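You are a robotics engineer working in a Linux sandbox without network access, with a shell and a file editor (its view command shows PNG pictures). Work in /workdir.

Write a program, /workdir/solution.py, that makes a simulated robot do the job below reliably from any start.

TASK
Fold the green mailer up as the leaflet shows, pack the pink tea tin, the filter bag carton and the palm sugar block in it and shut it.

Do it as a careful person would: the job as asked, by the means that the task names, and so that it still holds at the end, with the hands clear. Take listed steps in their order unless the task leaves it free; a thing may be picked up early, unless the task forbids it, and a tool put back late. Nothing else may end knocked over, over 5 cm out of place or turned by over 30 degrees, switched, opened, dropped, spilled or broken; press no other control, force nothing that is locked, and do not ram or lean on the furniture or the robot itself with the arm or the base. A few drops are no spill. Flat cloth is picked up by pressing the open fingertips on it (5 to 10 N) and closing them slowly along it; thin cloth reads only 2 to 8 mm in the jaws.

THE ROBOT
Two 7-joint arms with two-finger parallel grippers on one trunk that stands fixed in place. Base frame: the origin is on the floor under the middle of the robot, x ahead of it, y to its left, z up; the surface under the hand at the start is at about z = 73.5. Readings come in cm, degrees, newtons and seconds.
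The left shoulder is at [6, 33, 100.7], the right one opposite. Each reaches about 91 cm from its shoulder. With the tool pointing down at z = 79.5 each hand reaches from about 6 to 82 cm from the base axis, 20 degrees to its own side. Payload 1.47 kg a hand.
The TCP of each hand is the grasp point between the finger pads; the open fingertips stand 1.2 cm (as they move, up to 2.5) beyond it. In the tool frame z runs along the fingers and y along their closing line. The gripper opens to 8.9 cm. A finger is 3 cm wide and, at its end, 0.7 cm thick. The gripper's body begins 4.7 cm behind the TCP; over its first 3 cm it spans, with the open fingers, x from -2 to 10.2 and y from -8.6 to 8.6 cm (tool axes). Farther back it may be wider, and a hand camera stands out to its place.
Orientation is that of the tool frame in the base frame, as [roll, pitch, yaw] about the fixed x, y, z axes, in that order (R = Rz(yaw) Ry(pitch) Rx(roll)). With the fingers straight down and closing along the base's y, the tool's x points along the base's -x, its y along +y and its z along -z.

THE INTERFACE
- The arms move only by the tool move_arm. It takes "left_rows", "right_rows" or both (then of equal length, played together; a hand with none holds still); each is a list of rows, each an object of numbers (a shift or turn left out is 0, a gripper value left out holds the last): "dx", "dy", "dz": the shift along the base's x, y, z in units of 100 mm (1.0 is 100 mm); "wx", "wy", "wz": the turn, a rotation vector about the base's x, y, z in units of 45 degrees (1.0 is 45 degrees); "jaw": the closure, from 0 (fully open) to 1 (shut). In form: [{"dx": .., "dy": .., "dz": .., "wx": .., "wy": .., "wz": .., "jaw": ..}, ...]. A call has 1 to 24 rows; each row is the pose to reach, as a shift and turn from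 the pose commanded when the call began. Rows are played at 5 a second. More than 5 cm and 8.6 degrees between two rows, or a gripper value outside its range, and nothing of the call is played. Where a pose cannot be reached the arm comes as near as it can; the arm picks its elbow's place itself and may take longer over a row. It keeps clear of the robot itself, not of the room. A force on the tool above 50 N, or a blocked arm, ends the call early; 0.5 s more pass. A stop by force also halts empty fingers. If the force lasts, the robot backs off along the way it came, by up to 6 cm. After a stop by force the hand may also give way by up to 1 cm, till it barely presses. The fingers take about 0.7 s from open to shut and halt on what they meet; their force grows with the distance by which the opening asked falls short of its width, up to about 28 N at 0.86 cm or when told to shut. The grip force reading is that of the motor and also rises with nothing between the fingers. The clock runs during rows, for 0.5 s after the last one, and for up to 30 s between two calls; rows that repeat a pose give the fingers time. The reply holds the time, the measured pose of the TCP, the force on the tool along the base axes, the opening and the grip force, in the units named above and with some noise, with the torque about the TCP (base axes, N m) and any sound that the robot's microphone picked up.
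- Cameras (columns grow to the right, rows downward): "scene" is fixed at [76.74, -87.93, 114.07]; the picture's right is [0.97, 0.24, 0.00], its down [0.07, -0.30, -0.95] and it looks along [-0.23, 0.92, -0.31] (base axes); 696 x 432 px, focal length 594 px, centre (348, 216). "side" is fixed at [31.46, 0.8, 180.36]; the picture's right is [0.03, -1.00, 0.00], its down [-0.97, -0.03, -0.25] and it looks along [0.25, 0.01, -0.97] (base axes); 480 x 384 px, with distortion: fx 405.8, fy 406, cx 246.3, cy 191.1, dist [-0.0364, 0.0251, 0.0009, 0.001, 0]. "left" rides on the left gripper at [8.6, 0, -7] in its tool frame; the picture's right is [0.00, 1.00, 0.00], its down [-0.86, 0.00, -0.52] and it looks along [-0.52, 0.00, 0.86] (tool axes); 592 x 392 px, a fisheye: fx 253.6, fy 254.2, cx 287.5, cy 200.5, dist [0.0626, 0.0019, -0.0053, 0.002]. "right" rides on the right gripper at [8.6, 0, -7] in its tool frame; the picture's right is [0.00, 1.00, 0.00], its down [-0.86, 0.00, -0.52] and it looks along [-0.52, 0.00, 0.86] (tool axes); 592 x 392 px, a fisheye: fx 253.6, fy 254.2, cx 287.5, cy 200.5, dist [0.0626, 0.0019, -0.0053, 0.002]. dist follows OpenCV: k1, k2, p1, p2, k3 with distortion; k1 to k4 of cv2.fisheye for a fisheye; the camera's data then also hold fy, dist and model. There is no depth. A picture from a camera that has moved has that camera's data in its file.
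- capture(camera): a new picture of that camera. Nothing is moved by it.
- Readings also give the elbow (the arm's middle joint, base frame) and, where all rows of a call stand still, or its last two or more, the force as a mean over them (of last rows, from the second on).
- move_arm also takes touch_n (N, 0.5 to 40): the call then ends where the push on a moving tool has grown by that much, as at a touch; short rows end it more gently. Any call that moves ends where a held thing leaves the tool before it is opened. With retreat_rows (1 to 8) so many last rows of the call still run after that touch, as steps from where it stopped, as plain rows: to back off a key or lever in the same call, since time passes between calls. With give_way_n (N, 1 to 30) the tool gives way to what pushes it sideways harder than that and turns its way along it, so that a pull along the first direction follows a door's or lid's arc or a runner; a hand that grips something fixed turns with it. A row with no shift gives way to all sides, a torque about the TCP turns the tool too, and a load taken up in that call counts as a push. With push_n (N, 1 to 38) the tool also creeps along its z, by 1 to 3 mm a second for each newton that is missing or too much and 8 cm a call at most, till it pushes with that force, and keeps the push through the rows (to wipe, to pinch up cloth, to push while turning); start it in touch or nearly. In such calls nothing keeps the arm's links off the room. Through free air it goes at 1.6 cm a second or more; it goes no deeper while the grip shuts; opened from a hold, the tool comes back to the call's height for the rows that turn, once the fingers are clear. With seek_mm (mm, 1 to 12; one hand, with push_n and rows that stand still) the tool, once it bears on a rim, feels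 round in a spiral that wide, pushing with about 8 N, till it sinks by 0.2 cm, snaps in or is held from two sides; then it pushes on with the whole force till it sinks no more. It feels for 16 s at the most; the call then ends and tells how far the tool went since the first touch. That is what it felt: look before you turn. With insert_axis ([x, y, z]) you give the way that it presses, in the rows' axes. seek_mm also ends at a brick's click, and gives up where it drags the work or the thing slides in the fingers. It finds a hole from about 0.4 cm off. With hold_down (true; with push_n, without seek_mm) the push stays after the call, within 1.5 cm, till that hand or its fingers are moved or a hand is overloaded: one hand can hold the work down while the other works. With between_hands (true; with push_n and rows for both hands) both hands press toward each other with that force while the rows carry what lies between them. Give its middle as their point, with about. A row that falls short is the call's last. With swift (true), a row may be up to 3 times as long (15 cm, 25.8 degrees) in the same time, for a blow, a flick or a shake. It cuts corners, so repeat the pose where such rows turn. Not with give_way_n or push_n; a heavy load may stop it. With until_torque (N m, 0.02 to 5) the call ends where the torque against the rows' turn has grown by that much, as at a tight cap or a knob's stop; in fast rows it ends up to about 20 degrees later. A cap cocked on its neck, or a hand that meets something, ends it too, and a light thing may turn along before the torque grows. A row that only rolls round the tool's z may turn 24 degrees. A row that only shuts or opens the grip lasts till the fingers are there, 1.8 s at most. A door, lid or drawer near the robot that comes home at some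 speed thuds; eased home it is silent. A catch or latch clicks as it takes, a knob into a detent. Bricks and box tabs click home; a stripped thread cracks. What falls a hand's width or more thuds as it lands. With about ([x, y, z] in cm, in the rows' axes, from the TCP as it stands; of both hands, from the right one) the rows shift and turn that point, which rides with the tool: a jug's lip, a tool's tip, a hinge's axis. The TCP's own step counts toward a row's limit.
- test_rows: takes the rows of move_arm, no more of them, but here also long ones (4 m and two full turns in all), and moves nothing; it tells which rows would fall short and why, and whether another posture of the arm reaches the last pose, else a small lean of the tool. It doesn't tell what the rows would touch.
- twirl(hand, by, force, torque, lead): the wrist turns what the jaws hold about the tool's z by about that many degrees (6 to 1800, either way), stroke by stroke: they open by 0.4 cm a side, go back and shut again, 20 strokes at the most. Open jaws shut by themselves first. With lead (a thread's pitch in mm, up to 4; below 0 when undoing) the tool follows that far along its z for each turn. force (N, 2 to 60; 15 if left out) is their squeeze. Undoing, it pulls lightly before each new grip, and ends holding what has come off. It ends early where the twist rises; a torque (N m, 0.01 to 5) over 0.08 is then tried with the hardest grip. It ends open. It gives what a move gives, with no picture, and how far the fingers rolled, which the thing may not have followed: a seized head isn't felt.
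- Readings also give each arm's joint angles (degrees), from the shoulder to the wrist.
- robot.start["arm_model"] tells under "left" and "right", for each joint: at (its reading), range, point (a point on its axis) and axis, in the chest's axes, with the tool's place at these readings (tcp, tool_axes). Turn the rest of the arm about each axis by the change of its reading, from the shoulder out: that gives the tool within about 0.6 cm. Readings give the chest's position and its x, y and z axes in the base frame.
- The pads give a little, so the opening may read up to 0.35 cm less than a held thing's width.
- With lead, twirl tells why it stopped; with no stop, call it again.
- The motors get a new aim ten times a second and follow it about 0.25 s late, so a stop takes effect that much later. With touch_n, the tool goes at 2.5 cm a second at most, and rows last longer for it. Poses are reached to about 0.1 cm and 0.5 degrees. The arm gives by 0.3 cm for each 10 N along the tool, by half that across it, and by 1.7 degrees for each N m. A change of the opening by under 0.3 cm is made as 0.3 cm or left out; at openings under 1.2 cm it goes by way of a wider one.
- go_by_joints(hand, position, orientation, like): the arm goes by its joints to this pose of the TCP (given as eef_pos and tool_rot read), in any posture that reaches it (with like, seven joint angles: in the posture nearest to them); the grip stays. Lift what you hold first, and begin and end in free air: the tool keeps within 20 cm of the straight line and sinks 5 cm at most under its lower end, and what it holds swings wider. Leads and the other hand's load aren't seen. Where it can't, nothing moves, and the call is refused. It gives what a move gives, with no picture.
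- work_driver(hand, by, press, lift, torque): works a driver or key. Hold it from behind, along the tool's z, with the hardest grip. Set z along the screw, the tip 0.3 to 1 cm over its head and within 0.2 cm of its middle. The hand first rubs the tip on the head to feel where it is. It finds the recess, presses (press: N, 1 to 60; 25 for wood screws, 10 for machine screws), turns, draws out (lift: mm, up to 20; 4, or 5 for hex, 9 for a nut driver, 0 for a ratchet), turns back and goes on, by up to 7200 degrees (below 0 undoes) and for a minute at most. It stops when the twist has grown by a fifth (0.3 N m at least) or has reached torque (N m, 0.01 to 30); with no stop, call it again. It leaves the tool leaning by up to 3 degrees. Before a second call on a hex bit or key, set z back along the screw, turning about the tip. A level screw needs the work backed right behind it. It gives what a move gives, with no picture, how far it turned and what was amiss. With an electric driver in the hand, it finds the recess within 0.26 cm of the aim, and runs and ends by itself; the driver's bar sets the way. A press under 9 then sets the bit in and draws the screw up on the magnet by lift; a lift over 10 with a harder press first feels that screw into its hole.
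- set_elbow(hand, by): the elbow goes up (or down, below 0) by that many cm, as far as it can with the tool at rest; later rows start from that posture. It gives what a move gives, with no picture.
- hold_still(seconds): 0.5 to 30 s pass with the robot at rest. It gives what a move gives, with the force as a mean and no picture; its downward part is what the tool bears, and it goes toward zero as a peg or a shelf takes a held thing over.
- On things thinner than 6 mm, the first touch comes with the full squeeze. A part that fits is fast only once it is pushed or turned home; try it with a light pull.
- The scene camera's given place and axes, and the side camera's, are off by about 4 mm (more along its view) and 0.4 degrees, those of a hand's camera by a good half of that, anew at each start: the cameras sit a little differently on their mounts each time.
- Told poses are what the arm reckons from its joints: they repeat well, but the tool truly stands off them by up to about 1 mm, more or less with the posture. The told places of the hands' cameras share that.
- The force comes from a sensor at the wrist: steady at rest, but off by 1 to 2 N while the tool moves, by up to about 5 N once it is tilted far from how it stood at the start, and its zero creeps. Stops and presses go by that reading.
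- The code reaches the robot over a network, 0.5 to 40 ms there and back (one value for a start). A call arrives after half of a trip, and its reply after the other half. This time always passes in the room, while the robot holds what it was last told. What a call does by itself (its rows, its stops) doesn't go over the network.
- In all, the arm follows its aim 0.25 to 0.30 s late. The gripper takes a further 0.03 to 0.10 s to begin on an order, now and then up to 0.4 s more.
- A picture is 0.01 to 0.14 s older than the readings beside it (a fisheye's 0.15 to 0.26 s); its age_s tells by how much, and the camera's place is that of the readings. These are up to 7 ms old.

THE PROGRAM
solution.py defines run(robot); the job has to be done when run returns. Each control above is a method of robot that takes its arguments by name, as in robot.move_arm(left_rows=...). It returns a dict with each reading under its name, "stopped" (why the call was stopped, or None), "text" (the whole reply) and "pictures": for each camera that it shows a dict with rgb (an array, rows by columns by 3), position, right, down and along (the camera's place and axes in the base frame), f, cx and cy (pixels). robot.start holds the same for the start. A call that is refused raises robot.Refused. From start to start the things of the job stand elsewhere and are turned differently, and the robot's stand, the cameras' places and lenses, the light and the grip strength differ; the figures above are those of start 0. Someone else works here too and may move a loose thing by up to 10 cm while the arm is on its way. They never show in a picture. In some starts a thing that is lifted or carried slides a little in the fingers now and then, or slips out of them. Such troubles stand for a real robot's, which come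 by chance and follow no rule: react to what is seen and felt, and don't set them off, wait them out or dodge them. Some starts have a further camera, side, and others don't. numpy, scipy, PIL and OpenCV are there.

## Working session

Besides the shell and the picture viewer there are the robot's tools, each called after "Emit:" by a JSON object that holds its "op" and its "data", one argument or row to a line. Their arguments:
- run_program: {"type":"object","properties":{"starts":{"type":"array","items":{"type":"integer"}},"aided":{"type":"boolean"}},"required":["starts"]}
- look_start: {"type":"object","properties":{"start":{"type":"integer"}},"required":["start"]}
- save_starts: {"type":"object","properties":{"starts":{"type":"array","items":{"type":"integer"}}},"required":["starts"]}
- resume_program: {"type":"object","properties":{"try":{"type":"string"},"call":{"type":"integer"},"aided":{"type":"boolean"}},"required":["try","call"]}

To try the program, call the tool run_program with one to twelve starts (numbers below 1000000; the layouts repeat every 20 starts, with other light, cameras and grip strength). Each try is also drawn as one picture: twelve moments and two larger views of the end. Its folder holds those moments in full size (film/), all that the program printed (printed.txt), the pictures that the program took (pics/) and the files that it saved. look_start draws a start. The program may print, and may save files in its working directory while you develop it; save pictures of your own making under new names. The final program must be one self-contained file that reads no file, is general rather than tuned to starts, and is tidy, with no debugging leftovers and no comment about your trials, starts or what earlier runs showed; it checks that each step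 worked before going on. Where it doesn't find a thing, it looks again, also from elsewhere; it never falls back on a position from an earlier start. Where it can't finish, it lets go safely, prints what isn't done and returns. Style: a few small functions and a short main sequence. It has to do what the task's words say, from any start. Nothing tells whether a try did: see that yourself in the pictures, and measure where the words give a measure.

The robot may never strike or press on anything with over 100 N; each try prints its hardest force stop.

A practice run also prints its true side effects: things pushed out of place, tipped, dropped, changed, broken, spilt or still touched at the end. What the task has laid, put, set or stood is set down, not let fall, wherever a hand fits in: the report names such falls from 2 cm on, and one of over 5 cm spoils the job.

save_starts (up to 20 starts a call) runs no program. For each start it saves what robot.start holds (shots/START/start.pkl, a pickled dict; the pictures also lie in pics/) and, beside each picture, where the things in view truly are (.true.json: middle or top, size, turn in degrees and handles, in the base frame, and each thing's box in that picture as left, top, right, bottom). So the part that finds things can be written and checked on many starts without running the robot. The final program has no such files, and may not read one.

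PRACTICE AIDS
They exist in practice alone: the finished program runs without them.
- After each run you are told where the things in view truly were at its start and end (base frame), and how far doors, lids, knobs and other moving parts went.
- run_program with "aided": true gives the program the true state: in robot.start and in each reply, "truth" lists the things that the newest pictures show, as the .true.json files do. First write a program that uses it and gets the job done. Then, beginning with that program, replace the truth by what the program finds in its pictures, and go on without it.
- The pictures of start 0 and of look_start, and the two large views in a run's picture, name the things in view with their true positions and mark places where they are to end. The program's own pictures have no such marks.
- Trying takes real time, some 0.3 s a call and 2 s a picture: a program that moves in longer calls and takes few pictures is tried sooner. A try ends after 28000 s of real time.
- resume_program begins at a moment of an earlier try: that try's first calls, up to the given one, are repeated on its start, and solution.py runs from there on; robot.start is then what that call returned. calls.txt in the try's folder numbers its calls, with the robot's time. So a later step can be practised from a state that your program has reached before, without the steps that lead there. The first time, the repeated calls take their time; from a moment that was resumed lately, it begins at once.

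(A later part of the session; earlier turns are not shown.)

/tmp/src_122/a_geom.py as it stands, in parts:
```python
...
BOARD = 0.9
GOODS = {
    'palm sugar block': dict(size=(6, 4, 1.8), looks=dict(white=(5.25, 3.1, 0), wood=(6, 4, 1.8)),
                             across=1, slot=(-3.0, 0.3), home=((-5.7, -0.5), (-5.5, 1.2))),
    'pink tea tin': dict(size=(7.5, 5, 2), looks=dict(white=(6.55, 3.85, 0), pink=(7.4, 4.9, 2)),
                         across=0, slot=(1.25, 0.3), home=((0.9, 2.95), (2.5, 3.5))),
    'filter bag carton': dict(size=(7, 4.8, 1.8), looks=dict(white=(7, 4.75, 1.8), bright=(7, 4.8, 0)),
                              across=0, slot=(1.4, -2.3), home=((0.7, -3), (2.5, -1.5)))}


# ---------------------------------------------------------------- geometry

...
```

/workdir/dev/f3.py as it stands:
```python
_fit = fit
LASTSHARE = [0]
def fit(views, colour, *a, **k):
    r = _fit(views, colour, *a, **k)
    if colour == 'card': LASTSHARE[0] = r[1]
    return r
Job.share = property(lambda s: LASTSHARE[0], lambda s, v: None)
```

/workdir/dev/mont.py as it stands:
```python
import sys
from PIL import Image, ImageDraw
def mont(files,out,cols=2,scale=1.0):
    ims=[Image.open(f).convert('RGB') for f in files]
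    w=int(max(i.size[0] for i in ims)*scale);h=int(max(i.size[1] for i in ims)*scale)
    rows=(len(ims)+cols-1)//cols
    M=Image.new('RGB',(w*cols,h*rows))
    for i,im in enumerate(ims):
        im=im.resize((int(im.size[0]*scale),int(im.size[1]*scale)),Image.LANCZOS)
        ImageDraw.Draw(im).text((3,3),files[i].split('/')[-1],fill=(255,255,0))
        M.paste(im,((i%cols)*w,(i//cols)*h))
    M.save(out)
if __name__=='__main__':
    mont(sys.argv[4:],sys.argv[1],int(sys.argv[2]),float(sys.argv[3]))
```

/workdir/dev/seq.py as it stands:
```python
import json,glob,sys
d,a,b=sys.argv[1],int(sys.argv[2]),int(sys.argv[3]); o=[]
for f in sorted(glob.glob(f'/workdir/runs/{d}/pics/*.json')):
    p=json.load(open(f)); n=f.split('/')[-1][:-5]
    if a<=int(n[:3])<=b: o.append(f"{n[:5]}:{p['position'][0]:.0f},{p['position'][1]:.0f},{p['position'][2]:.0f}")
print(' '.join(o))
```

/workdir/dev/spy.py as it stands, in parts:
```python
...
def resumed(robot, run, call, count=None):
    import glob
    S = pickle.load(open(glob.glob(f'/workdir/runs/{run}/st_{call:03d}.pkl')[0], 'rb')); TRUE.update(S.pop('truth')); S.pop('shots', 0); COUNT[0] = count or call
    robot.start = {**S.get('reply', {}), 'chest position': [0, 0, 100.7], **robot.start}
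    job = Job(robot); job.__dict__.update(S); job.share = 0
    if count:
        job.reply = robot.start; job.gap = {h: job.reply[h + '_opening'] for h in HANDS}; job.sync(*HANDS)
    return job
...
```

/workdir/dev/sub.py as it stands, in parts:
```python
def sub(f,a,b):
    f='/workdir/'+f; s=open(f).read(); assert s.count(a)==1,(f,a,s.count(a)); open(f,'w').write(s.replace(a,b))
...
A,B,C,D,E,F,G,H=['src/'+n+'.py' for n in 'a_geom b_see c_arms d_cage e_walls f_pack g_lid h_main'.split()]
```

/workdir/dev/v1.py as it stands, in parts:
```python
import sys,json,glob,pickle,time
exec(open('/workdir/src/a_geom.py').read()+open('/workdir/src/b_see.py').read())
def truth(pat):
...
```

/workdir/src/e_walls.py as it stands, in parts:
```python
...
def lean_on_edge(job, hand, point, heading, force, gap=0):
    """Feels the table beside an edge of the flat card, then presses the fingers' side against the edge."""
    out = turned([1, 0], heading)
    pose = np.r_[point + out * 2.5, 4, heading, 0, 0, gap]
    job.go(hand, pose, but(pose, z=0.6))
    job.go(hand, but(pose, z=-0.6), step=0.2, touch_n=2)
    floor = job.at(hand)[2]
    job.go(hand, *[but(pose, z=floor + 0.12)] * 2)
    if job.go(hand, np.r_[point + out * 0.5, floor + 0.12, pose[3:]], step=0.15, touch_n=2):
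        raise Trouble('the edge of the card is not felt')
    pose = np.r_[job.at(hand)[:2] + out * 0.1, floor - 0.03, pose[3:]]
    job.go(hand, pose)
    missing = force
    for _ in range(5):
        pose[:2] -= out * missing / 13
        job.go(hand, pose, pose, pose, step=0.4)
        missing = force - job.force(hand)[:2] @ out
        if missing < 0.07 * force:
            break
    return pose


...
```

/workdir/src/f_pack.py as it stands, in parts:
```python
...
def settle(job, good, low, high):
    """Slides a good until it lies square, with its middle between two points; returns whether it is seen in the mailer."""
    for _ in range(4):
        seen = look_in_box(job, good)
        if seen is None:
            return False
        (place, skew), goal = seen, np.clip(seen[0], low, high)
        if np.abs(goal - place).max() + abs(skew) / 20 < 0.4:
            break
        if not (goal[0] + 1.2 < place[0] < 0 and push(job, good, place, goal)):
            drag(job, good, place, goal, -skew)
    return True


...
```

```bash
cd /workdir; python3 - <<'E'
import sys; sys.path.insert(0,'dev')
from mont import mont
d='runs/123_start224/pics/'
mont([d+n+'.png' for n in ('104_left','119_left','120_right','154_left','155_right','368_right','384_right','386_left','387_right','407_right','412_right','428_right')],'/tmp/m.png',3,0.75)
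E
python3 dev/seq.py 123_start225 335 400; sed -n 105,122p runs/123_start224/calls.txt | tr '\n' ';'
```

```text
336_l:46,44,102 337_r:37,-3,94 339_l:46,44,102 340_r:37,15,90 348_l:46,44,102 349_r:42,13,109 353_l:46,43,110 354_r:42,13,110 357_l:46,44,102 358_r:42,13,109 361_l:46,44,102 362_r:42,14,109 365_l:46,44,102 366_r:42,14,109 370_l:41,33,110 371_r:51,-6,110 373_l:41,32,88 374_r:51,-6,110 376_l:42,32,82 377_r:51,-6,110 384_l:42,32,82 385_r:51,-16,102 390_l:41,33,111 391_r:58,-14,111 393_l:41,32,88 394_r:58,-14,111 396_l:42,32,82 397_r:58,-14,111
105 173.9 s go_by_joints;106 173.9 s capture;107 174.0 s capture;108 176.3 s go_by_joints;109 181.5 s go_by_joints;110 181.6 s capture;111 181.6 s capture;112 185.5 s move_arm;113 185.5 s capture;114 185.6 s capture;115 187.2 s move_arm;116 188.4 s move_arm;117 188.4 s capture;118 190.0 s move_arm;119 191.7 s move_arm;120 192.6 s move_arm;121 195.0 s move_arm;122 196.5 s move_arm;
```

View /tmp/m.png

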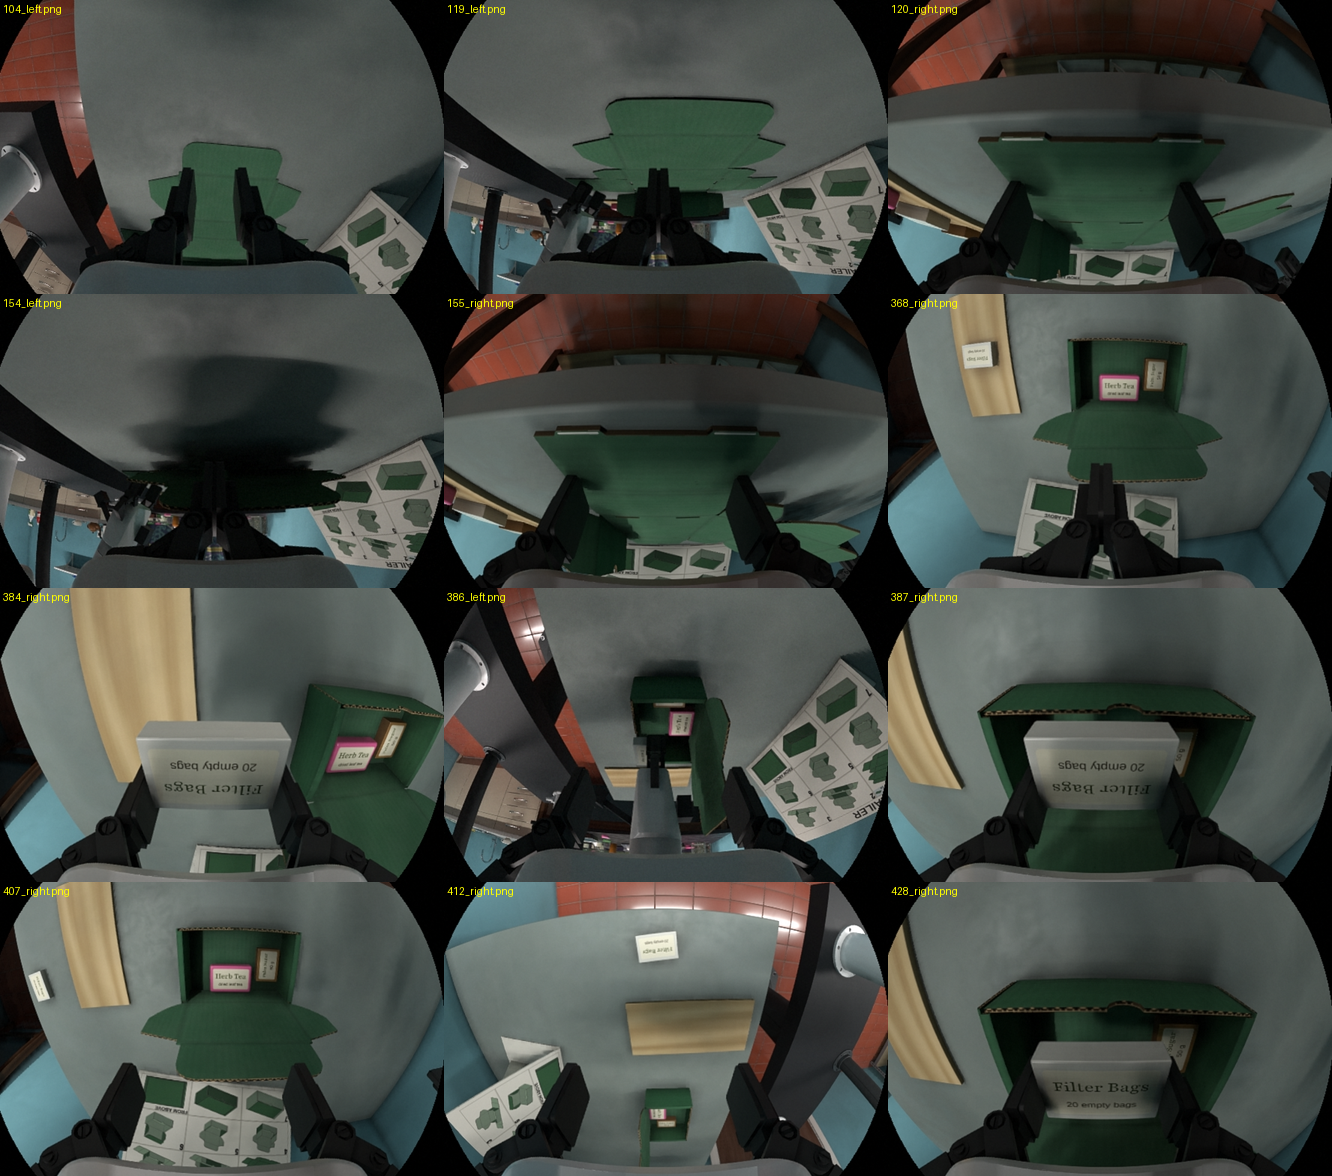

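```bash
cd /workdir; python3 - <<'E'
exec(open('dev/sub.py').read())
s=open(A).read() if A.startswith('/') else open('/workdir/'+A).read()
a=s.index("GOODS = {"); b=s.index("# ---------------------------------------------------------------- geometry")
s=s[:a]+'''GOODS = {
    'pink tea tin': dict(size=(7.5, 5, 2), looks=dict(white=(6.55, 3.85, 0), pink=(7.4, 4.9, 2)),
                         across=0, slot=(-1.25, 0.3), home=((-3.5, 2.95), (-3.4, 3.5))),
    'filter bag carton': dict(size=(7, 4.8, 1.8), looks=dict(white=(7, 4.75, 1.8), bright=(7, 4.8, 0)),
                              across=0, slot=(-1.4, -2.3), home=((-4, -3), (-3.8, -1.5))),
    'palm sugar block': dict(size=(6, 4, 1.8), looks=dict(white=(5.25, 3.1, 0), wood=(6, 4, 1.8)),
                             across=1, slot=(3.0, -1.5), home=((2.6, -1.7), (5.2, 2.7)))}


'''+s[b:]
open('/workdir/src/a_geom.py','w').write(s)
sub(F,"""    for _ in range(4):
        seen = look_in_box""","""    for _ in range(5):
        seen = look_in_box""")
E
dev/mk2.sh dev/spy.py dev/f2.py dev/f3.py; cat dev/lgn.sh
```

```text
03:08:45
#!/bin/bash
cd /workdir; date +%T; for d in $(ls -d runs/* | sort -V | tail -${1:-1}); do echo "== $d"; cat $d/log.txt 2>/dev/null | grep -E "${2:-.}" | cut -c1-${3:-200}; done
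```

Emit:
{"op": "run_program", "data": {
  "starts": [213,219,223,224],
  "aided": true
}}

```text
start 213: the program ran to its end; ended at 732 s after 433 calls; force stops 0; side effects: none; picture: runs/124_start213/film.png
truly, at the start (base frame, cm): green mailer middle [46.3, 15.0, 73.6], turned -79.0 degrees; pink tea tin middle [64.9, -21.4, 75.4], turned 125.0 degrees; green mailer inside top [46.7, 15.1, 73.8], turned -79.0 degrees; filter bag carton middle [57.1, -26.0, 75.3], turned 116.0 degrees; palm sugar block middle [49.4, -30.6, 75.3], turned 124.0 degrees; order board middle [57.1, -26.0, 73.9], turned 121.0 degrees; green mailer front wall middle [37.4, 13.4, 73.6], turned to 0.0 degrees (shut 90.0, open 0.0); green mailer right inner wall middle [49.8, -4.1, 73.6], turned to 0.0 degrees (shut 90.0, open 0.0); green mailer right front ear middle [39.6, 2.0, 73.6], turned to -0.0 degrees (shut 90.0, open 0.0); green mailer left front ear middle [35.4, 24.8, 73.6], turned to -0.0 degrees (shut 90.0, open 0.0); green mailer right wall top middle [49.2, -0.7, 73.6], turned to 0.0 degrees (shut 90.0, open 0.0); green mailer right outer wall middle [48.6, 2.7, 73.6], turned to -0.0 degrees (shut 90.0, open 0.0); green mailer left outer wall middle [44.0, 27.3, 73.6], turned to -0.0 degrees (shut 90.0, open 0.0); green mailer back wall middle [55.2, 16.7, 73.6], turned to -0.0 degrees (shut 90.0, open 0.0); green mailer left wall top middle [43.4, 30.7, 73.6], turned to 0.0 degrees (shut 90.0, open 0.0); green mailer right back ear middle [57.2, 5.2, 73.6], turned to 0.0 degrees (shut 90.0, open 0.0)
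truly, at the end (base frame, cm): green mailer middle [48.2, 15.7, 73.6], turned -89.0 degrees; pink tea tin middle [51.0, 19.1, 74.8], turned -90.0 degrees; green mailer inside top [48.6, 15.7, 73.8], turned -89.0 degrees; filter bag carton middle [45.8, 19.1, 74.7], turned -89.0 degrees; palm sugar block middle [46.7, 12.6, 74.7], turned -179.0 degrees; green mailer right wall top middle [48.3, 6.6, 79.9], turned to 92.7 degrees (shut 90.0, open 0.0); green mailer left wall top middle [48.1, 24.7, 79.9], turned to 92.2 degrees (shut 90.0, open 0.0); green mailer right lid wing middle [48.4, 7.5, 77.5], turned to 90.4 degrees (shut 90.0, open 0.0); green mailer left lid wing middle [48.2, 23.9, 77.5], turned to 89.6 degrees (shut 90.0, open 0.0); green mailer right outer wall middle [48.3, 6.3, 76.8], turned to 89.6 degrees (shut 90.0, open 0.0); green mailer right front ear middle [45.0, 6.6, 76.7], turned to 89.5 degrees (shut 90.0, open 0.0); green mailer left outer wall middle [48.1, 25.0, 76.8], turned to 89.6 degrees (shut 90.0, open 0.0); green mailer left front ear middle [44.8, 24.6, 76.7], turned to 89.5 degrees (shut 90.0, open 0.0); green mailer right inner wall middle [48.3, 7.0, 76.8], turned to 86.6 degrees (shut 90.0, open 0.0); green mailer left inner wall middle [48.1, 24.3, 76.8], turned to 87.2 degrees (shut 90.0, open 0.0); green mailer lid middle [48.3, 15.7, 79.8], turned to 90.7 degrees (shut 90.0, open 0.0)
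truly, parts that move: green mailer front wall turns from 90 (shut) to 0 (open) degrees: 0 at the start, 0 to 154 on the way, 89.5 at the end; green mailer right inner wall turns from 90 (shut) to 0 (open) degrees: 0 at the start, 0 to 110.4 on the way, 86.6 at the end; green mailer right front ear turns from 90 (shut) to 0 (open) degrees: -0 at the start, -55.2 to 152.7 on the way, 89.5 at the end; green mailer left front ear turns from 90 (shut) to 0 (open) degrees: -0 at the start, -55.2 to 149.8 on the way, 89.5 at the end; green mailer right wall top turns from 90 (shut) to 0 (open) degrees: 0 at the start, 0 to 98.1 on the way, 92.7 at the end; green mailer right outer wall turns from 90 (shut) to 0 (open) degrees: -0 at the start, -0 to 90.4 on the way, 89.6 at the end; green mailer left outer wall turns from 90 (shut) to 0 (open) degrees: -0 at the start, -0.3 to 90.4 on the way, 89.6 at the end; green mailer back wall turns from 90 (shut) to 0 (open) degrees: -0 at the start, -0 to 151.8 on the way, 90.9 at the end

start 219: the program ran to its end; ended at 790 s after 475 calls; force stops 0; side effects: none; picture: runs/124_start219/film.png
truly, at the start (base frame, cm): green mailer middle [41.4, 22.1, 73.6], turned -40.0 degrees; pink tea tin middle [62.0, -19.5, 75.4], turned -13.0 degrees; green mailer inside top [41.7, 22.4, 73.8], turned -40.0 degrees; filter bag carton middle [64.7, -10.9, 75.3], turned -22.0 degrees; palm sugar block middle [67.3, -2.3, 75.3], turned -14.0 degrees; green mailer back wall middle [47.3, 29.0, 73.6], turned to -0.0 degrees (shut 90.0, open 0.0); green mailer right back ear middle [56.1, 21.5, 73.6], turned to 0.0 degrees (shut 90.0, open 0.0); green mailer lid middle [53.0, 35.8, 73.6], turned to -0.0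 degrees (shut 90.0, open 0.0); green mailer right outer wall middle [51.0, 14.1, 73.6], turned to -0.0 degrees (shut 90.0, open 0.0); green mailer left back ear middle [38.2, 36.4, 73.6], turned to 0.0 degrees (shut 90.0, open 0.0); green mailer front wall middle [35.7, 15.2, 73.6], turned to 0.0 degrees (shut 90.0, open 0.0); green mailer left outer wall middle [31.8, 30.1, 73.6], turned to -0.0 degrees (shut 90.0, open 0.0); green mailer right lid wing middle [61.1, 29.1, 73.6], turned to 0.0 degrees (shut 90.0, open 0.0); green mailer right wall top middle [53.7, 11.8, 73.6], turned to 0.0 degrees (shut 90.0, open 0.0); green mailer left lid wing middle [44.9, 42.7, 73.6], turned to 0.0 degrees (shut 90.0, open 0.0); order board middle [64.7, -10.9, 73.9], turned -17.0 degrees
truly, at the end (base frame, cm): green mailer middle [49.4, 18.4, 73.6], turned -90.0 degrees; pink tea tin middle [52.3, 22.1, 74.8], turned 90.0 degrees; green mailer inside top [49.8, 18.4, 73.8], turned -90.0 degrees; filter bag carton middle [46.7, 21.6, 74.7], turned 91.0 degrees; palm sugar block middle [47.8, 15.3, 74.7], turned -179.0 degrees; green mailer right wall top middle [49.3, 9.4, 79.9], turned to 90.8 degrees (shut 90.0, open 0.0); green mailer left wall top middle [49.4, 27.4, 79.9], turned to 92.7 degrees (shut 90.0, open 0.0); green mailer right lid wing middle [49.4, 10.2, 77.4], turned to 89.0 degrees (shut 90.0, open 0.0); green mailer left lid wing middle [49.4, 26.7, 77.4], turned to 89.0 degrees (shut 90.0, open 0.0); green mailer right front ear middle [46.0, 9.4, 76.7], turned to 89.5 degrees (shut 90.0, open 0.0); green mailer right outer wall middle [49.3, 9.1, 76.8], turned to 89.6 degrees (shut 90.0, open 0.0); green mailer right inner wall middle [49.3, 9.8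, 76.8], turned to 88.5 degrees (shut 90.0, open 0.0); green mailer left outer wall middle [49.4, 27.8, 76.8], turned to 89.6 degrees (shut 90.0, open 0.0); green mailer left front ear middle [46.0, 27.4, 76.7], turned to 89.5 degrees (shut 90.0, open 0.0); green mailer left inner wall middle [49.4, 27.1, 76.8], turned to 86.6 degrees (shut 90.0, open 0.0); green mailer lid middle [49.4, 18.4, 79.8], turned to 90.6 degrees (shut 90.0, open 0.0)
truly, parts that move: green mailer back wall turns from 90 (shut) to 0 (open) degrees: -0 at the start, -0 to 154.6 on the way, 91.2 at the end; green mailer right back ear turns from 90 (shut) to 0 (open) degrees: 0 at the start, -53.3 to 160.6 on the way, 89.5 at the end; green mailer lid turns from 90 (shut) to 0 (open) degrees: -0 at the start, -26.2 to 90.6 on the way, 90.6 at the end; green mailer right outer wall turns from 90 (shut) to 0 (open) degrees: -0 at the start, -0 to 90.4 on the way, 89.6 at the end; green mailer left back ear turns from 90 (shut) to 0 (open) degrees: 0 at the start, -53.3 to 157.7 on the way, 89.5 at the end; green mailer front wall turns from 90 (shut) to 0 (open) degrees: 0 at the start, 0 to 151.9 on the way, 89.2 at the end; green mailer left outer wall turns from 90 (shut) to 0 (open) degrees: -0 at the start, -0.2 to 90.4 on the way, 89.6 at the end; green mailer right lid wing turns from 90 (shut) to 0 (open) degrees: 0 at the start, -1.7 to 146.8 on the way, 89 at the end

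start 223: the program ran to its end; ended at 696 s after 425 calls; force stops 0; side effects: none; picture: runs/124_start223/film.png
truly, at the start (base frame, cm): green mailer middle [40.2, 10.9, 73.6], turned -47.0 degrees; pink tea tin middle [54.0, -26.8, 75.4], turned -98.0 degrees; green mailer inside top [40.5, 11.2, 73.8], turned -47.0 degrees; filter bag carton middle [62.8, -28.6, 75.3], turned -107.0 degrees; palm sugar block middle [71.6, -30.4, 75.3], turned -99.0 degrees; green mailer right back ear middle [54.7, 8.6, 73.6], turned to 0.0 degrees (shut 90.0, open 0.0); green mailer back wall middle [46.8, 17.1, 73.6], turned to -0.0 degrees (shut 90.0, open 0.0); green mailer right outer wall middle [48.8, 1.8, 73.6], turned to -0.0 degrees (shut 90.0, open 0.0); green mailer right wall top middle [51.2, -0.7, 73.6], turned to 0.0 degrees (shut 90.0, open 0.0); green mailer right lid wing middle [60.5, 15.6, 73.6], turned to 0.0 degrees (shut 90.0, open 0.0); order board middle [62.8, -28.6, 73.9], turned -102.0 degrees; green mailer lid middle [53.2, 23.2, 73.6], turned to -0.0 degrees (shut 90.0, open 0.0); green mailer right inner wall middle [53.5, -3.2, 73.6], turned to 0.0 degrees (shut 90.0, open 0.0); green mailer right front ear middle [41.7, -3.7, 73.6], turned to -0.0 degrees (shut 90.0, open 0.0); green mailer front wall middle [33.6, 4.7, 73.6], turned to 0.0 degrees (shut 90.0, open 0.0); green mailer left back ear middle [38.7, 25.5, 73.6], turned to 0.0 degrees (shut 90.0, open 0.0)
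truly, at the end (base frame, cm): green mailer middle [48.0, 15.0, 73.6], turned -92.0 degrees; pink tea tin middle [51.1, 18.6, 74.8], turned 89.0 degrees; filter bag carton middle [46.0, 18.6, 74.7], turned 89.0 degrees; palm sugar block middle [46.3, 12.0, 74.7], turned -2.0 degrees; green mailer right wall top middle [47.7, 6.0, 79.9], turned to 91.2 degrees (shut 90.0, open 0.0); green mailer left wall top middle [48.3, 24.1, 79.9], turned to 92.3 degrees (shut 90.0, open 0.0); green mailer right lid wing middle [47.8, 6.8, 77.4], turned to 89.0 degrees (shut 90.0, open 0.0); green mailer left lid wing middle [48.4, 23.2, 77.4], turned to 90.2 degrees (shut 90.0, open 0.0); green mailer left outer wall middle [48.4, 24.4, 76.8], turned to 89.6 degrees (shut 90.0, open 0.0); green mailer right outer wall middle [47.7, 5.7, 76.8], turned to 89.6 degrees (shut 90.0, open 0.0); green mailer right front ear middle [44.4, 6.1, 76.7], turned to 89.5 degrees (shut 90.0, open 0.0); green mailer left front ear middle [45.0, 24.2, 76.7], turned to 89.5 degrees (shut 90.0, open 0.0); green mailer right inner wall middle [47.7, 6.4, 76.8], turned to 88.2 degrees (shut 90.0, open 0.0); green mailer left inner wall middle [48.3, 23.7, 76.8], turned to 87.1 degrees (shut 90.0, open 0.0); green mailer lid middle [48.1, 15.0, 79.8], turned to 90.9 degrees (shut 90.0, open 0.0); green mailer right back ear middle [50.9, 5.9, 76.6], turned to 89.5 degrees (shut 90.0, open 0.0)
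truly, parts that move: green mailer right back ear turns from 90 (shut) to 0 (open) degrees: 0 at the start, -52.2 to 160.4 on the way, 89.5 at the end; green mailer back wall turns from 90 (shut) to 0 (open) degrees: -0 at the start, -0 to 154.2 on the way, 90.9 at the end; green mailer right outer wall turns from 90 (shut) to 0 (open) degrees: -0 at the start, -0 to 90.4 on the way, 89.6 at the end; green mailer right wall top turns from 90 (shut) to 0 (open) degrees: 0 at the start, 0 to 98 on the way, 91.2 at the end; green mailer right lid wing turns from 90 (shut) to 0 (open) degrees: 0 at the start, -1.9 to 150.8 on the way, 89 at the end; green mailer lid turns from 90 (shut) to 0 (open) degrees: -0 at the start, -26 to 90.9 on the way, 90.9 at the end; green mailer right inner wall turns from 90 (shut) to 0 (open) degrees: 0 at the start, 0 to 110.7 on the way, 88.2 at the end; green mailer right front ear turns from 90 (shut) to 0 (open) degrees: -0 at the start, -47.1 to 148.1 on the way, 89.5 at the end

start 224: the program ran to its end; ended at 768 s after 450 calls; force stops 0; side effects: none; picture: runs/124_start224/film.png
truly, at the start (base frame, cm): green mailer middle [42.5, 24.2, 73.6], turned -121.0 degrees; pink tea tin middle [34.9, -12.1, 75.4], turned -83.0 degrees; green mailer inside top [42.8, 24.0, 73.8], turned -121.0 degrees; filter bag carton middle [43.9, -11.7, 75.3], turned -92.0 degrees; palm sugar block middle [52.9, -11.3, 75.3], turned -84.0 degrees; green mailer left back ear middle [56.1, 29.6, 73.6], turned to 0.0 degrees (shut 90.0, open 0.0); green mailer left wall top middle [50.7, 37.9, 73.6], turned to 0.0 degrees (shut 90.0, open 0.0); green mailer left outer wall middle [48.9, 35.0, 73.6], turned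 to -0.0 degrees (shut 90.0, open 0.0); green mailer left inner wall middle [52.5, 40.9, 73.6], turned to 0.0 degrees (shut 90.0, open 0.0); green mailer left lid wing middle [63.3, 24.0, 73.6], turned to 0.0 degrees (shut 90.0, open 0.0); order board middle [43.9, -11.7, 73.9], turned -87.0 degrees; green mailer back wall middle [50.2, 19.6, 73.6], turned to -0.0 degrees (shut 90.0, open 0.0); green mailer left front ear middle [40.8, 38.8, 73.6], turned to -0.0 degrees (shut 90.0, open 0.0); green mailer lid middle [57.9, 15.0, 73.6], turned to -0.0 degrees (shut 90.0, open 0.0); green mailer front wall middle [34.8, 28.9, 73.6], turned to 0.0 degrees (shut 90.0, open 0.0); green mailer tuck flap middle [65.2, 10.6, 73.6], turned to -0.0 degrees (shut 90.0, open 0.0)
truly, at the end (base frame, cm): green mailer middle [48.7, 17.5, 73.6], turned -92.0 degrees; pink tea tin middle [51.5, 21.2, 74.8], turned 89.0 degrees; green mailer inside top [49.1, 17.5, 73.8], turned -92.0 degrees; filter bag carton middle [46.3, 21.3, 74.7], turned -91.0 degrees; palm sugar block middle [47.3, 14.6, 74.7], turned -179.0 degrees; green mailer right wall top middle [48.4, 8.5, 79.9], turned to 90.6 degrees (shut 90.0, open 0.0); green mailer left wall top middle [48.9, 26.6, 79.9], turned to 91.8 degrees (shut 90.0, open 0.0); green mailer right lid wing middle [48.4, 9.4, 77.5], turned to 90.2 degrees (shut 90.0, open 0.0); green mailer left lid wing middle [48.9, 25.7, 77.5], turned to 90.1 degrees (shut 90.0, open 0.0); green mailer right outer wall middle [48.4, 8.2, 76.8], turned to 89.6 degrees (shut 90.0, open 0.0); green mailer right front ear middle [45.1, 8.6, 76.7], turned to 89.5 degrees (shut 90.0, open 0.0); green mailer right inner wall middle [48.4, 8.9, 76.8], turned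 to 88.8 degrees (shut 90.0, open 0.0); green mailer left outer wall middle [48.9, 26.9, 76.8], turned to 89.6 degrees (shut 90.0, open 0.0); green mailer left front ear middle [45.6, 26.7, 76.7], turned to 89.5 degrees (shut 90.0, open 0.0); green mailer left inner wall middle [48.9, 26.2, 76.8], turned to 87.5 degrees (shut 90.0, open 0.0); green mailer lid middle [48.7, 17.5, 79.8], turned to 90.4 degrees (shut 90.0, open 0.0)
truly, parts that move: green mailer left back ear turns from 90 (shut) to 0 (open) degrees: 0 at the start, -50.2 to 157.4 on the way, 89.5 at the end; green mailer left wall top turns from 90 (shut) to 0 (open) degrees: 0 at the start, -0.5 to 98.5 on the way, 91.8 at the end; green mailer left outer wall turns from 90 (shut) to 0 (open) degrees: -0 at the start, -0.8 to 90.4 on the way, 89.6 at the end; green mailer left inner wall turns from 90 (shut) to 0 (open) degrees: 0 at the start, 0 to 111.5 on the way, 87.5 at the end; green mailer left lid wing turns from 90 (shut) to 0 (open) degrees: 0 at the start, 0 to 154.2 on the way, 90.1 at the end; green mailer back wall turns from 90 (shut) to 0 (open) degrees: -0 at the start, -0 to 153.7 on the way, 91.1 at the end; green mailer left front ear turns from 90 (shut) to 0 (open) degrees: -0 at the start, -51.8 to 149 on the way, 89.5 at the end; green mailer lid turns from 90 (shut) to 0 (open) degrees: -0 at the start, -24.9 to 90.4 on the way, 90.4 at the end
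```

```bash
cd /workdir; for d in runs/124_*; do echo == $d; sed -n '/step close_side right/,/step make_room/p' $d/log.txt | grep -v "stand_by\|confirm\|look_in_box\|overview" | cut -c1-170; grep END $d/log.txt; done
```

```text
== runs/124_start213
step close_side right True #184
#192 good pink t 1.75 0.1,-0.1,0.3,0.0 ([64.9, -21.4, 75.4], 0)
#195 good pink t 1.76 0.2,-0.1,-0.1,0.0 ([64.9, -21.4, 75.4], 0)
#197 good pink t 1.79 -0.0,-0.1,0.1,0.0 ([64.9, -21.4, 75.4], 0)
#216 good pink t 1.79 0.1,0.0,0.5,0.0 ([48.4, 16.4, 74.8], 0)
   push -1.4,0.0 > -3.4,3.0 | pi[-1.3,0.3 1 z0.3-2.3] box[48.1, 15.1],-90.0
#224 good pink t 1.74 0.1,-0.0,0.4,0.0 ([48.5, 18.2, 74.8], 0)
   drag -3.1,0.2 > -3.4,3.0 -1 | pi[-3.1,0.4 1 z0.3-2.3] box[48.1, 15.1],-90.0
#232 good pink t 1.76 0.0,-0.0,-0.1,0.0 ([51.2, 18.6, 74.8], 0)
  goods pi[-3.5,3.0 1 z0.3-2.3] box[48.2, 15.1],-90.0
step pack pink tea tin True #232
#240 good filter 1.81 0.0,-0.3,-0.3,2.0 ([57.1, -26.0, 75.3], 0)
#243 good filter 1.78 0.1,-0.1,-0.1,0.0 ([57.1, -26.0, 75.3], 0)
#245 good filter 1.66 0.1,-0.1,-0.3,0.0 ([57.1, -26.0, 75.3], 0)
#264 good filter 1.63 0.1,-0.2,0.1,0.0 ([46.0, 16.5, 74.7], 0)
   push -1.4,-2.3 > -3.8,-2.3 | pi[-3.5,3.0 1 z0.3-2.3] fi[-1.4,-2.2 1 z0.3-2.1] box[48.2, 15.1],-90.0
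#272 good filter 1.62 0.2,-0.1,0.4,0.0 ([45.9, 18.5, 74.7], 0)
   drag -3.4,-2.2 > -3.8,-2.2 0 | pi[-3.5,3.0 1 z0.3-2.3] fi[-3.4,-2.3 1 z0.3-2.1] box[48.2, 15.1],-90.0
#280 good filter 1.61 -0.0,-0.0,0.4,0.0 ([46.0, 18.6, 74.7], 0)
   drag -3.4,-2.3 > -3.8,-2.3 0 | pi[-3.5,3.0 1 z0.3-2.3] fi[-3.4,-2.3 1 z0.3-2.1] box[48.3, 15.2],-90.0
#288 good filter 1.60 0.2,-0.1,-0.0,0.0 ([46.0, 18.7, 74.7], 0)
   drag -3.4,-2.3 > -3.8,-2.3 0 | pi[-3.5,3.0 1 z0.3-2.3] fi[-3.4,-2.3 1 z0.3-2.1] box[48.3, 15.3],-90.0
#296 good filter 1.61 -0.0,-0.1,-0.3,0.0 ([46.0, 18.9, 74.7], 0)
  goods pi[-3.5,3.0 1 z0.3-2.3] fi[-3.5,-2.4 1 z0.3-2.1] box[48.4, 15.4],-90.0
step pack filter bag carton True #296
#304 good palm s 1.73 0.0,-0.2,0.1,0.0 ([49.4, -30.6, 75.3], 0)
#307 good palm s 1.67 0.1,-0.0,0.1,0.0 ([49.4, -30.6, 75.3], 0)
#309 good palm s 1.78 0.2,-0.0,0.1,0.0 ([49.4, -30.6, 75.3], 0)
#327 good palm s 1.72 0.3,-0.1,-0.3,0.0 ([46.9, 12.5, 74.7], 0)
  goods pi[-3.5,3.0 1 z0.3-2.3] fi[-3.4,-2.3 1 z0.3-2.1] pa[3.0,-1.5 1 z0.3-2.1] box[48.4, 15.5],-90.0
step pack palm sugar block True #327
#336 good pink t 1.77 0.2,0.1,0.0,0.0 ([51.4, 19.0, 74.8], 0)
#339 good filter 1.62 0.0,0.0,-0.0,0.0 ([46.1, 18.9, 74.7], 0)
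#343 good palm s 1.73 0.1,-0.0,-0.1,0.0 ([46.9, 12.5, 74.7], 0)
  goods pi[-3.5,3.0 1 z0.3-2.3] fi[-3.4,-2.3 1 z0.3-2.1] pa[3.0,-1.5 1 z0.3-2.1] box[48.4, 15.5],-90.0
step make_room  True #343
   END lid=90.7 LFE=89.5 LW=89.6 LO=89.6 LT=92.2 LI=87.2 RFE=89.5 RW=90.4 RO=89.6 RT=92.7 RI=86.6
== runs/124_start219
step close_side right True #187
#207 good pink t 1.76 -0.1,-0.1,-0.9,0.0 ([62.0, -19.5, 75.4], 0)
#210 good pink t 1.81 -0.0,-0.1,-0.2,0.0 ([62.0, -19.5, 75.4], 0)
#212 good pink t 1.76 0.0,-0.1,-0.3,0.0 ([62.0, -19.5, 75.4], 0)
#230 good pink t 1.75 0.1,-0.1,0.0,0.0 ([48.4, 18.6, 74.8], 0)
   push -1.3,0.1 > -3.4,3.0 | pi[-1.3,0.3 0 z0.3-2.3] pa[19.9,18.9 -15 z0.9-2.7] box[48.1, 17.3],-89.0
#238 good pink t 1.76 0.1,0.1,-0.3,0.0 ([48.4, 20.4, 74.8], 0)
   drag -3.1,0.1 > -3.4,3.0 0 | pi[-3.1,0.3 1 z0.3-2.3] pa[19.9,18.8 -15 z0.9-2.7] box[48.2, 17.3],-89.0
#246 good pink t 1.75 -0.0,-0.1,-0.4,0.0 ([51.2, 21.0, 74.8], 0)
  goods pi[-3.6,3.0 1 z0.3-2.3] pa[19.9,18.7 -15 z0.9-2.7] box[48.3, 17.3],-89.0
step pack pink tea tin True #246
#254 good filter 1.80 -0.2,-0.3,-1.0,2.0 ([64.7, -10.9, 75.3], 0)
#257 good filter 1.78 -0.0,-0.1,-0.5,0.0 ([64.7, -10.9, 75.3], 0)
#259 good filter 1.73 0.1,-0.2,0.8,0.0 ([66.7, -8.6, 75.3], 0)
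#278 good filter 1.65 0.2,-0.1,-0.6,0.0 ([45.8, 18.4, 74.7], 0)
   push -1.2,-2.5 > -3.8,-2.5 | pi[-3.6,3.0 1 z0.3-2.3] fi[-1.1,-2.5 1 z0.3-2.1] pa[19.9,18.7 -15 z0.9-2.7] box[48.3, 17.3],-89.0
#286 good filter 1.59 -0.2,-0.0,0.6,0.0 ([45.8, 20.5, 74.7], 0)
   drag -3.3,-2.8 > -3.8,-2.8 -1 | pi[-3.6,3.0 1 z0.3-2.3] fi[-3.2,-2.4 1 z0.3-2.1] pa[19.9,18.7 -15 z0.9-2.7] box[48.3, 17.3],-89.0
#294 good filter 1.62 0.2,-0.2,-0.1,0.0 ([45.8, 20.8, 74.7], 0)
   drag -3.3,-2.5 > -3.8,-2.5 0 | pi[-3.6,3.0 1 z0.3-2.3] fi[-3.3,-2.5 1 z0.3-2.1] pa[20.1,18.6 -15 z0.9-2.7] box[48.4, 17.5],-89.0
#302 good filter 1.59 0.0,-0.1,0.3,0.0 ([45.8, 20.9, 74.7], 0)
   drag -3.3,-2.7 > -3.8,-2.7 0 | pi[-3.7,3.0 1 z0.3-2.3] fi[-3.3,-2.5 1 z0.3-2.1] pa[20.2,18.5 -15 z0.9-2.7] box[48.4, 17.6],-89.0
#310 good filter 1.62 0.0,-0.4,0.5,0.0 ([45.8, 21.0, 74.7], 0)
   drag -3.2,-2.8 > -3.8,-2.8 -1 | pi[-3.6,3.0 1 z0.3-2.3] fi[-3.2,-2.6 1 z0.3-2.1] box[48.5, 17.8],-89.0
  goods pi[-3.7,3.0 1 z0.3-2.3] fi[-3.3,-2.7 1 z0.3-2.1] box[48.6, 17.9],-89.0
step pack filter bag carton True #314
#322 good palm s 1.72 -0.0,-0.1,-0.4,0.0 ([67.3, -2.3, 75.3], 0)
#325 good palm s 1.77 -0.1,-0.2,-0.5,0.0 ([67.3, -2.3, 75.3], 0)
#327 good palm s 1.81 -0.1,-0.1,-0.3,0.0 ([67.3, -2.3, 75.3], 0)
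#346 good palm s 1.74 0.4,-0.2,-0.4,0.0 ([47.2, 14.9, 74.7], 0)
  goods pi[-3.7,2.9 1 z0.3-2.3] fi[-3.2,-2.7 1 z0.3-2.1] pa[3.2,-1.6 1 z0.3-2.1] box[48.7, 18.1],-89.0
step pack palm sugar block True #346
#355 good pink t 1.76 0.2,0.1,-0.5,0.0 ([51.5, 21.8, 74.8], 0)
#358 good filter 1.63 0.0,-0.0,-0.6,0.0 ([45.9, 21.3, 74.7], 0)
   drag -3.3,-2.9 > -3.3,-2.3 0 | pi[-3.7,2.9 1 z0.3-2.3] fi[-3.2,-2.7 1 z0.3-2.1] pa[3.2,-1.6 1 z0.3-2.1] box[48.7, 18.1],-89.0
#366 good filter 1.56 0.1,-0.4,0.3,0.0 ([46.1, 21.4, 74.7], 0)
   drag -3.1,-2.8 > -3.1,-2.3 -1 | pi[-3.6,3.0 1 z0.3-2.3] fi[-3.2,-2.6 1 z0.3-2.1] pa[3.2,-1.5 1 z0.3-2.1] box[48.8, 18.2],-89.0
#374 good filter 1.63 0.0,-0.3,0.2,0.0 ([46.2, 21.4, 74.7], 0)
   drag -3.1,-2.8 > -3.1,-2.3 -1 | pi[-3.7,3.0 0 z0.3-2.3] fi[-3.2,-2.6 1 z0.3-2.1] pa[3.1,-1.5 1 z0.3-2.1] box[48.9, 18.2],-89.0
#382 good filter 1.61 0.2,-0.2,-0.2,0.0 ([46.4, 21.4, 74.7], 0)
#386 good palm s 1.74 0.0,0.0,-0.3,0.0 ([47.6, 15.1, 74.7], 0)
  goods pi[-3.6,3.0 0 z0.3-2.3] fi[-3.1,-2.5 1 z0.3-2.1] pa[3.2,-1.5 1 z0.3-2.1] box[49.0, 18.3],-89.0
step make_room  True #386
   END lid=90.6 LFE=89.5 LW=89.0 LO=89.6 LT=92.7 LI=86.6 RFE=89.5 RW=89.0 RO=89.6 RT=90.8 RI=88.5
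== runs/124_start223
step close_side right True #171
#179 good pink t 1.73 -0.1,0.1,-0.0,0.0 ([54.0, -26.8, 75.4], 0)
#182 good pink t 1.78 -0.0,-0.1,0.5,0.0 ([54.0, -26.8, 75.4], 0)
#184 good pink t 1.76 -0.1,-0.1,0.6,0.0 ([54.0, -26.8, 75.4], 0)
#203 good pink t 1.77 0.0,0.0,-0.4,0.0 ([48.2, 16.1, 74.8], 0)
   push -1.4,0.0 > -3.4,3.0 | pi[-1.4,0.3 0 z0.3-2.3] box[47.9, 14.7],-91.0
#211 good pink t 1.77 -0.0,-0.0,-0.3,0.0 ([48.3, 17.9, 74.8], 0)
   drag -3.2,0.0 > -3.4,3.0 0 | pi[-3.2,0.3 0 z0.3-2.3] box[47.9, 14.7],-91.0
#219 good pink t 1.77 -0.0,0.0,-0.2,0.0 ([51.1, 18.3, 74.8], 0)
  goods pi[-3.7,3.0 0 z0.3-2.3] box[48.0, 14.7],-91.0
step pack pink tea tin True #219
#227 good filter 1.82 0.0,-0.2,0.2,2.0 ([62.8, -28.6, 75.3], 0)
#230 good filter 1.77 -0.0,-0.0,0.4,0.0 ([62.8, -28.6, 75.3], 0)
#232 good filter 1.57 -0.1,-0.0,0.2,0.0 ([62.8, -28.6, 75.3], 0)
#251 good filter 1.66 -0.0,-0.1,-0.4,0.0 ([46.0, 16.1, 74.7], 0)
   push -1.3,-2.4 > -3.8,-2.4 | pi[-3.6,3.1 0 z0.3-2.3] fi[-1.3,-2.0 0 z0.3-2.1] box[48.0, 14.8],-91.0
#259 good filter 1.66 0.0,-0.1,-0.0,0.0 ([46.0, 18.3, 74.7], 0)
  goods pi[-3.7,3.1 0 z0.3-2.3] fi[-3.5,-2.1 0 z0.3-2.1] box[48.0, 14.8],-91.0
step pack filter bag carton True #259
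#267 good palm s 1.74 -0.0,-0.0,0.5,0.0 ([71.6, -30.4, 75.3], 0)
#270 good palm s 1.74 0.1,-0.0,0.4,0.0 ([71.6, -30.4, 75.3], 0)
#272 good palm s 1.76 -0.0,0.1,0.4,0.0 ([71.6, -30.4, 75.3], 0)
   ! 277 move_arm stopped in row 18 (right hand): the held thing left the tool; the commanded pose is now the measured one
   TROUBLE 280 the palm sugar block has slipped from the fingers < put:1087 pack:1161
pack: the palm sugar block has slipped from the fingers
#283 492s stop L[-16.87,-1.73,24.06] F[-0.5,-1.0,0.4] R[20.07,-2.82,11.53] F[1.0,0.6,0.1]
#298 good palm s 1.57 0.0,-0.0,0.4,0.0 ([45.0, -13.1, 74.4], 0)
#301 good palm s 1.51 0.0,-0.0,0.4,0.0 ([45.0, -13.1, 74.4], 0)
#303 good palm s 1.65 0.0,0.0,0.2,0.0 ([45.0, -13.1, 74.4], 0)
#321 good palm s 1.74 0.1,-0.1,-0.5,0.0 ([46.5, 11.9, 74.7], 0)
  goods pi[-3.7,3.0 0 z0.3-2.3] fi[-3.6,-2.1 0 z0.3-2.1] pa[3.0,-1.5 0 z0.3-2.1] box[48.1, 14.9],-91.0
step pack palm sugar block True #321
#330 good pink t 1.75 0.1,0.1,-0.4,0.0 ([51.2, 18.5, 74.8], 0)
#333 good filter 1.67 -0.1,-0.1,-0.1,0.0 ([46.1, 18.5, 74.7], 0)
#336 good palm s 1.73 0.0,-0.0,-0.0,0.0 ([46.5, 11.9, 74.7], 0)
  goods pi[-3.7,3.0 0 z0.3-2.3] fi[-3.6,-2.1 0 z0.3-2.1] pa[3.0,-1.5 0 z0.3-2.1] box[48.1, 14.9],-91.0
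step make_room  True #336
   END lid=90.9 LFE=89.5 LBE=89.5 LW=90.2 LO=89.6 LT=92.3 LI=87.1 RFE=89.5 RBE=89.5 RW=89.0 RO=89.6 RT=91.2 RI=88.2
== runs/124_start224
step close_side right True #187
#207 good pink t 1.77 0.1,-0.1,-0.6,0.0 ([34.9, -12.1, 75.4], 0)
#210 good pink t 1.82 0.1,-0.1,-0.6,0.0 ([34.9, -12.1, 75.4], 0)
#212 good pink t 1.73 0.0,-0.1,-0.7,0.0 ([34.9, -12.1, 75.4], 0)
#231 good pink t 1.78 0.1,-0.1,0.3,0.0 ([48.2, 18.3, 74.8], 0)
   push -1.3,0.1 > -3.4,3.0 | pi[-1.3,0.3 0 z0.3-2.3] box[47.9, 17.0],-90.0
#239 good pink t 1.78 0.1,-0.1,0.3,0.0 ([48.3, 20.0, 74.8], 0)
   drag -3.1,0.2 > -3.4,3.0 0 | pi[-3.0,0.4 0 z0.3-2.3] box[47.9, 17.0],-90.0
#247 good pink t 1.78 0.2,-0.2,0.0,0.0 ([50.9, 20.6, 74.8], 0)
  goods pi[-3.6,2.8 0 z0.3-2.3] box[48.1, 17.0],-90.0
step pack pink tea tin True #247
#255 good filter 1.80 0.1,-0.1,-0.4,2.0 ([43.9, -11.7, 75.3], 0)
#258 good filter 1.76 0.1,-0.1,-0.6,0.0 ([43.9, -11.7, 75.3], 0)
#260 good filter 1.61 0.1,-0.1,-0.5,0.0 ([43.9, -11.7, 75.3], 0)
#278 good filter 1.64 0.0,-0.1,0.3,0.0 ([45.9, 18.3, 74.7], 0)
   push -1.3,-2.5 > -3.8,-2.5 | pi[-3.6,2.9 0 z0.3-2.3] fi[-1.3,-2.2 0 z0.3-2.1] box[48.1, 17.0],-90.0
#286 good filter 1.64 0.3,-0.3,0.4,0.0 ([45.9, 20.4, 74.7], 0)
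   drag -3.3,-2.4 > -3.8,-2.4 0 | pi[-3.6,2.9 0 z0.3-2.3] fi[-3.4,-2.2 0 z0.3-2.1] box[48.1, 17.0],-90.0
#294 good filter 1.59 0.2,-0.2,0.2,0.0 ([45.9, 20.6, 74.7], 0)
   drag -3.4,-2.3 > -3.8,-2.3 0 | pi[-3.6,2.9 0 z0.3-2.3] fi[-3.4,-2.2 0 z0.3-2.1] box[48.1, 17.2],-90.0
#302 good filter 1.62 -0.0,-0.1,0.4,0.0 ([45.9, 20.7, 74.7], 0)
   drag -3.4,-2.5 > -3.8,-2.5 0 | pi[-3.6,2.9 0 z0.3-2.3] fi[-3.4,-2.3 0 z0.3-2.1] box[48.2, 17.3],-90.0
#310 good filter 1.60 -0.0,-0.1,0.6,0.0 ([45.9, 20.8, 74.7], 0)
   drag -3.4,-2.6 > -3.8,-2.6 0 | pi[-3.6,2.9 0 z0.3-2.3] fi[-3.4,-2.3 0 z0.3-2.1] box[48.2, 17.4],-90.0
  goods pi[-3.6,2.9 0 z0.3-2.3] fi[-3.4,-2.4 0 z0.3-2.1] box[48.3, 17.5],-90.0
step pack filter bag carton True #314
#322 good palm s 1.75 0.1,-0.1,-0.5,0.0 ([52.9, -11.3, 75.3], 0)
#325 good palm s 1.80 -0.0,-0.1,-0.5,0.0 ([52.9, -11.3, 75.3], 0)
#327 good palm s 1.83 0.0,-0.1,-0.5,0.0 ([52.9, -11.3, 75.3], 0)
#346 good palm s 1.72 0.1,-0.1,-0.1,0.0 ([47.1, 14.6, 74.7], 0)
  goods pi[-3.7,2.8 0 z0.3-2.3] fi[-3.6,-2.4 0 z0.3-2.1] pa[3.0,-1.3 1 z0.3-2.1] box[48.4, 17.6],-90.0
step pack palm sugar block True #346
#355 good pink t 1.77 0.2,-0.1,-0.2,0.0 ([51.2, 21.3, 74.8], 0)
#358 good filter 1.64 0.1,-0.1,0.6,0.0 ([46.0, 21.2, 74.7], 0)
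#361 good palm s 1.70 0.0,-0.1,-0.2,0.0 ([47.1, 14.6, 74.7], 0)
  goods pi[-3.7,2.8 0 z0.3-2.3] fi[-3.6,-2.4 0 z0.3-2.1] pa[3.0,-1.3 1 z0.3-2.1] box[48.4, 17.6],-90.0
step make_room  True #361
   END lid=90.4 LFE=89.5 LW=90.1 LO=89.6 LT=91.8 LI=87.5 RFE=89.5 RW=90.2 RO=89.6 RT=90.6 RI=88.8
```

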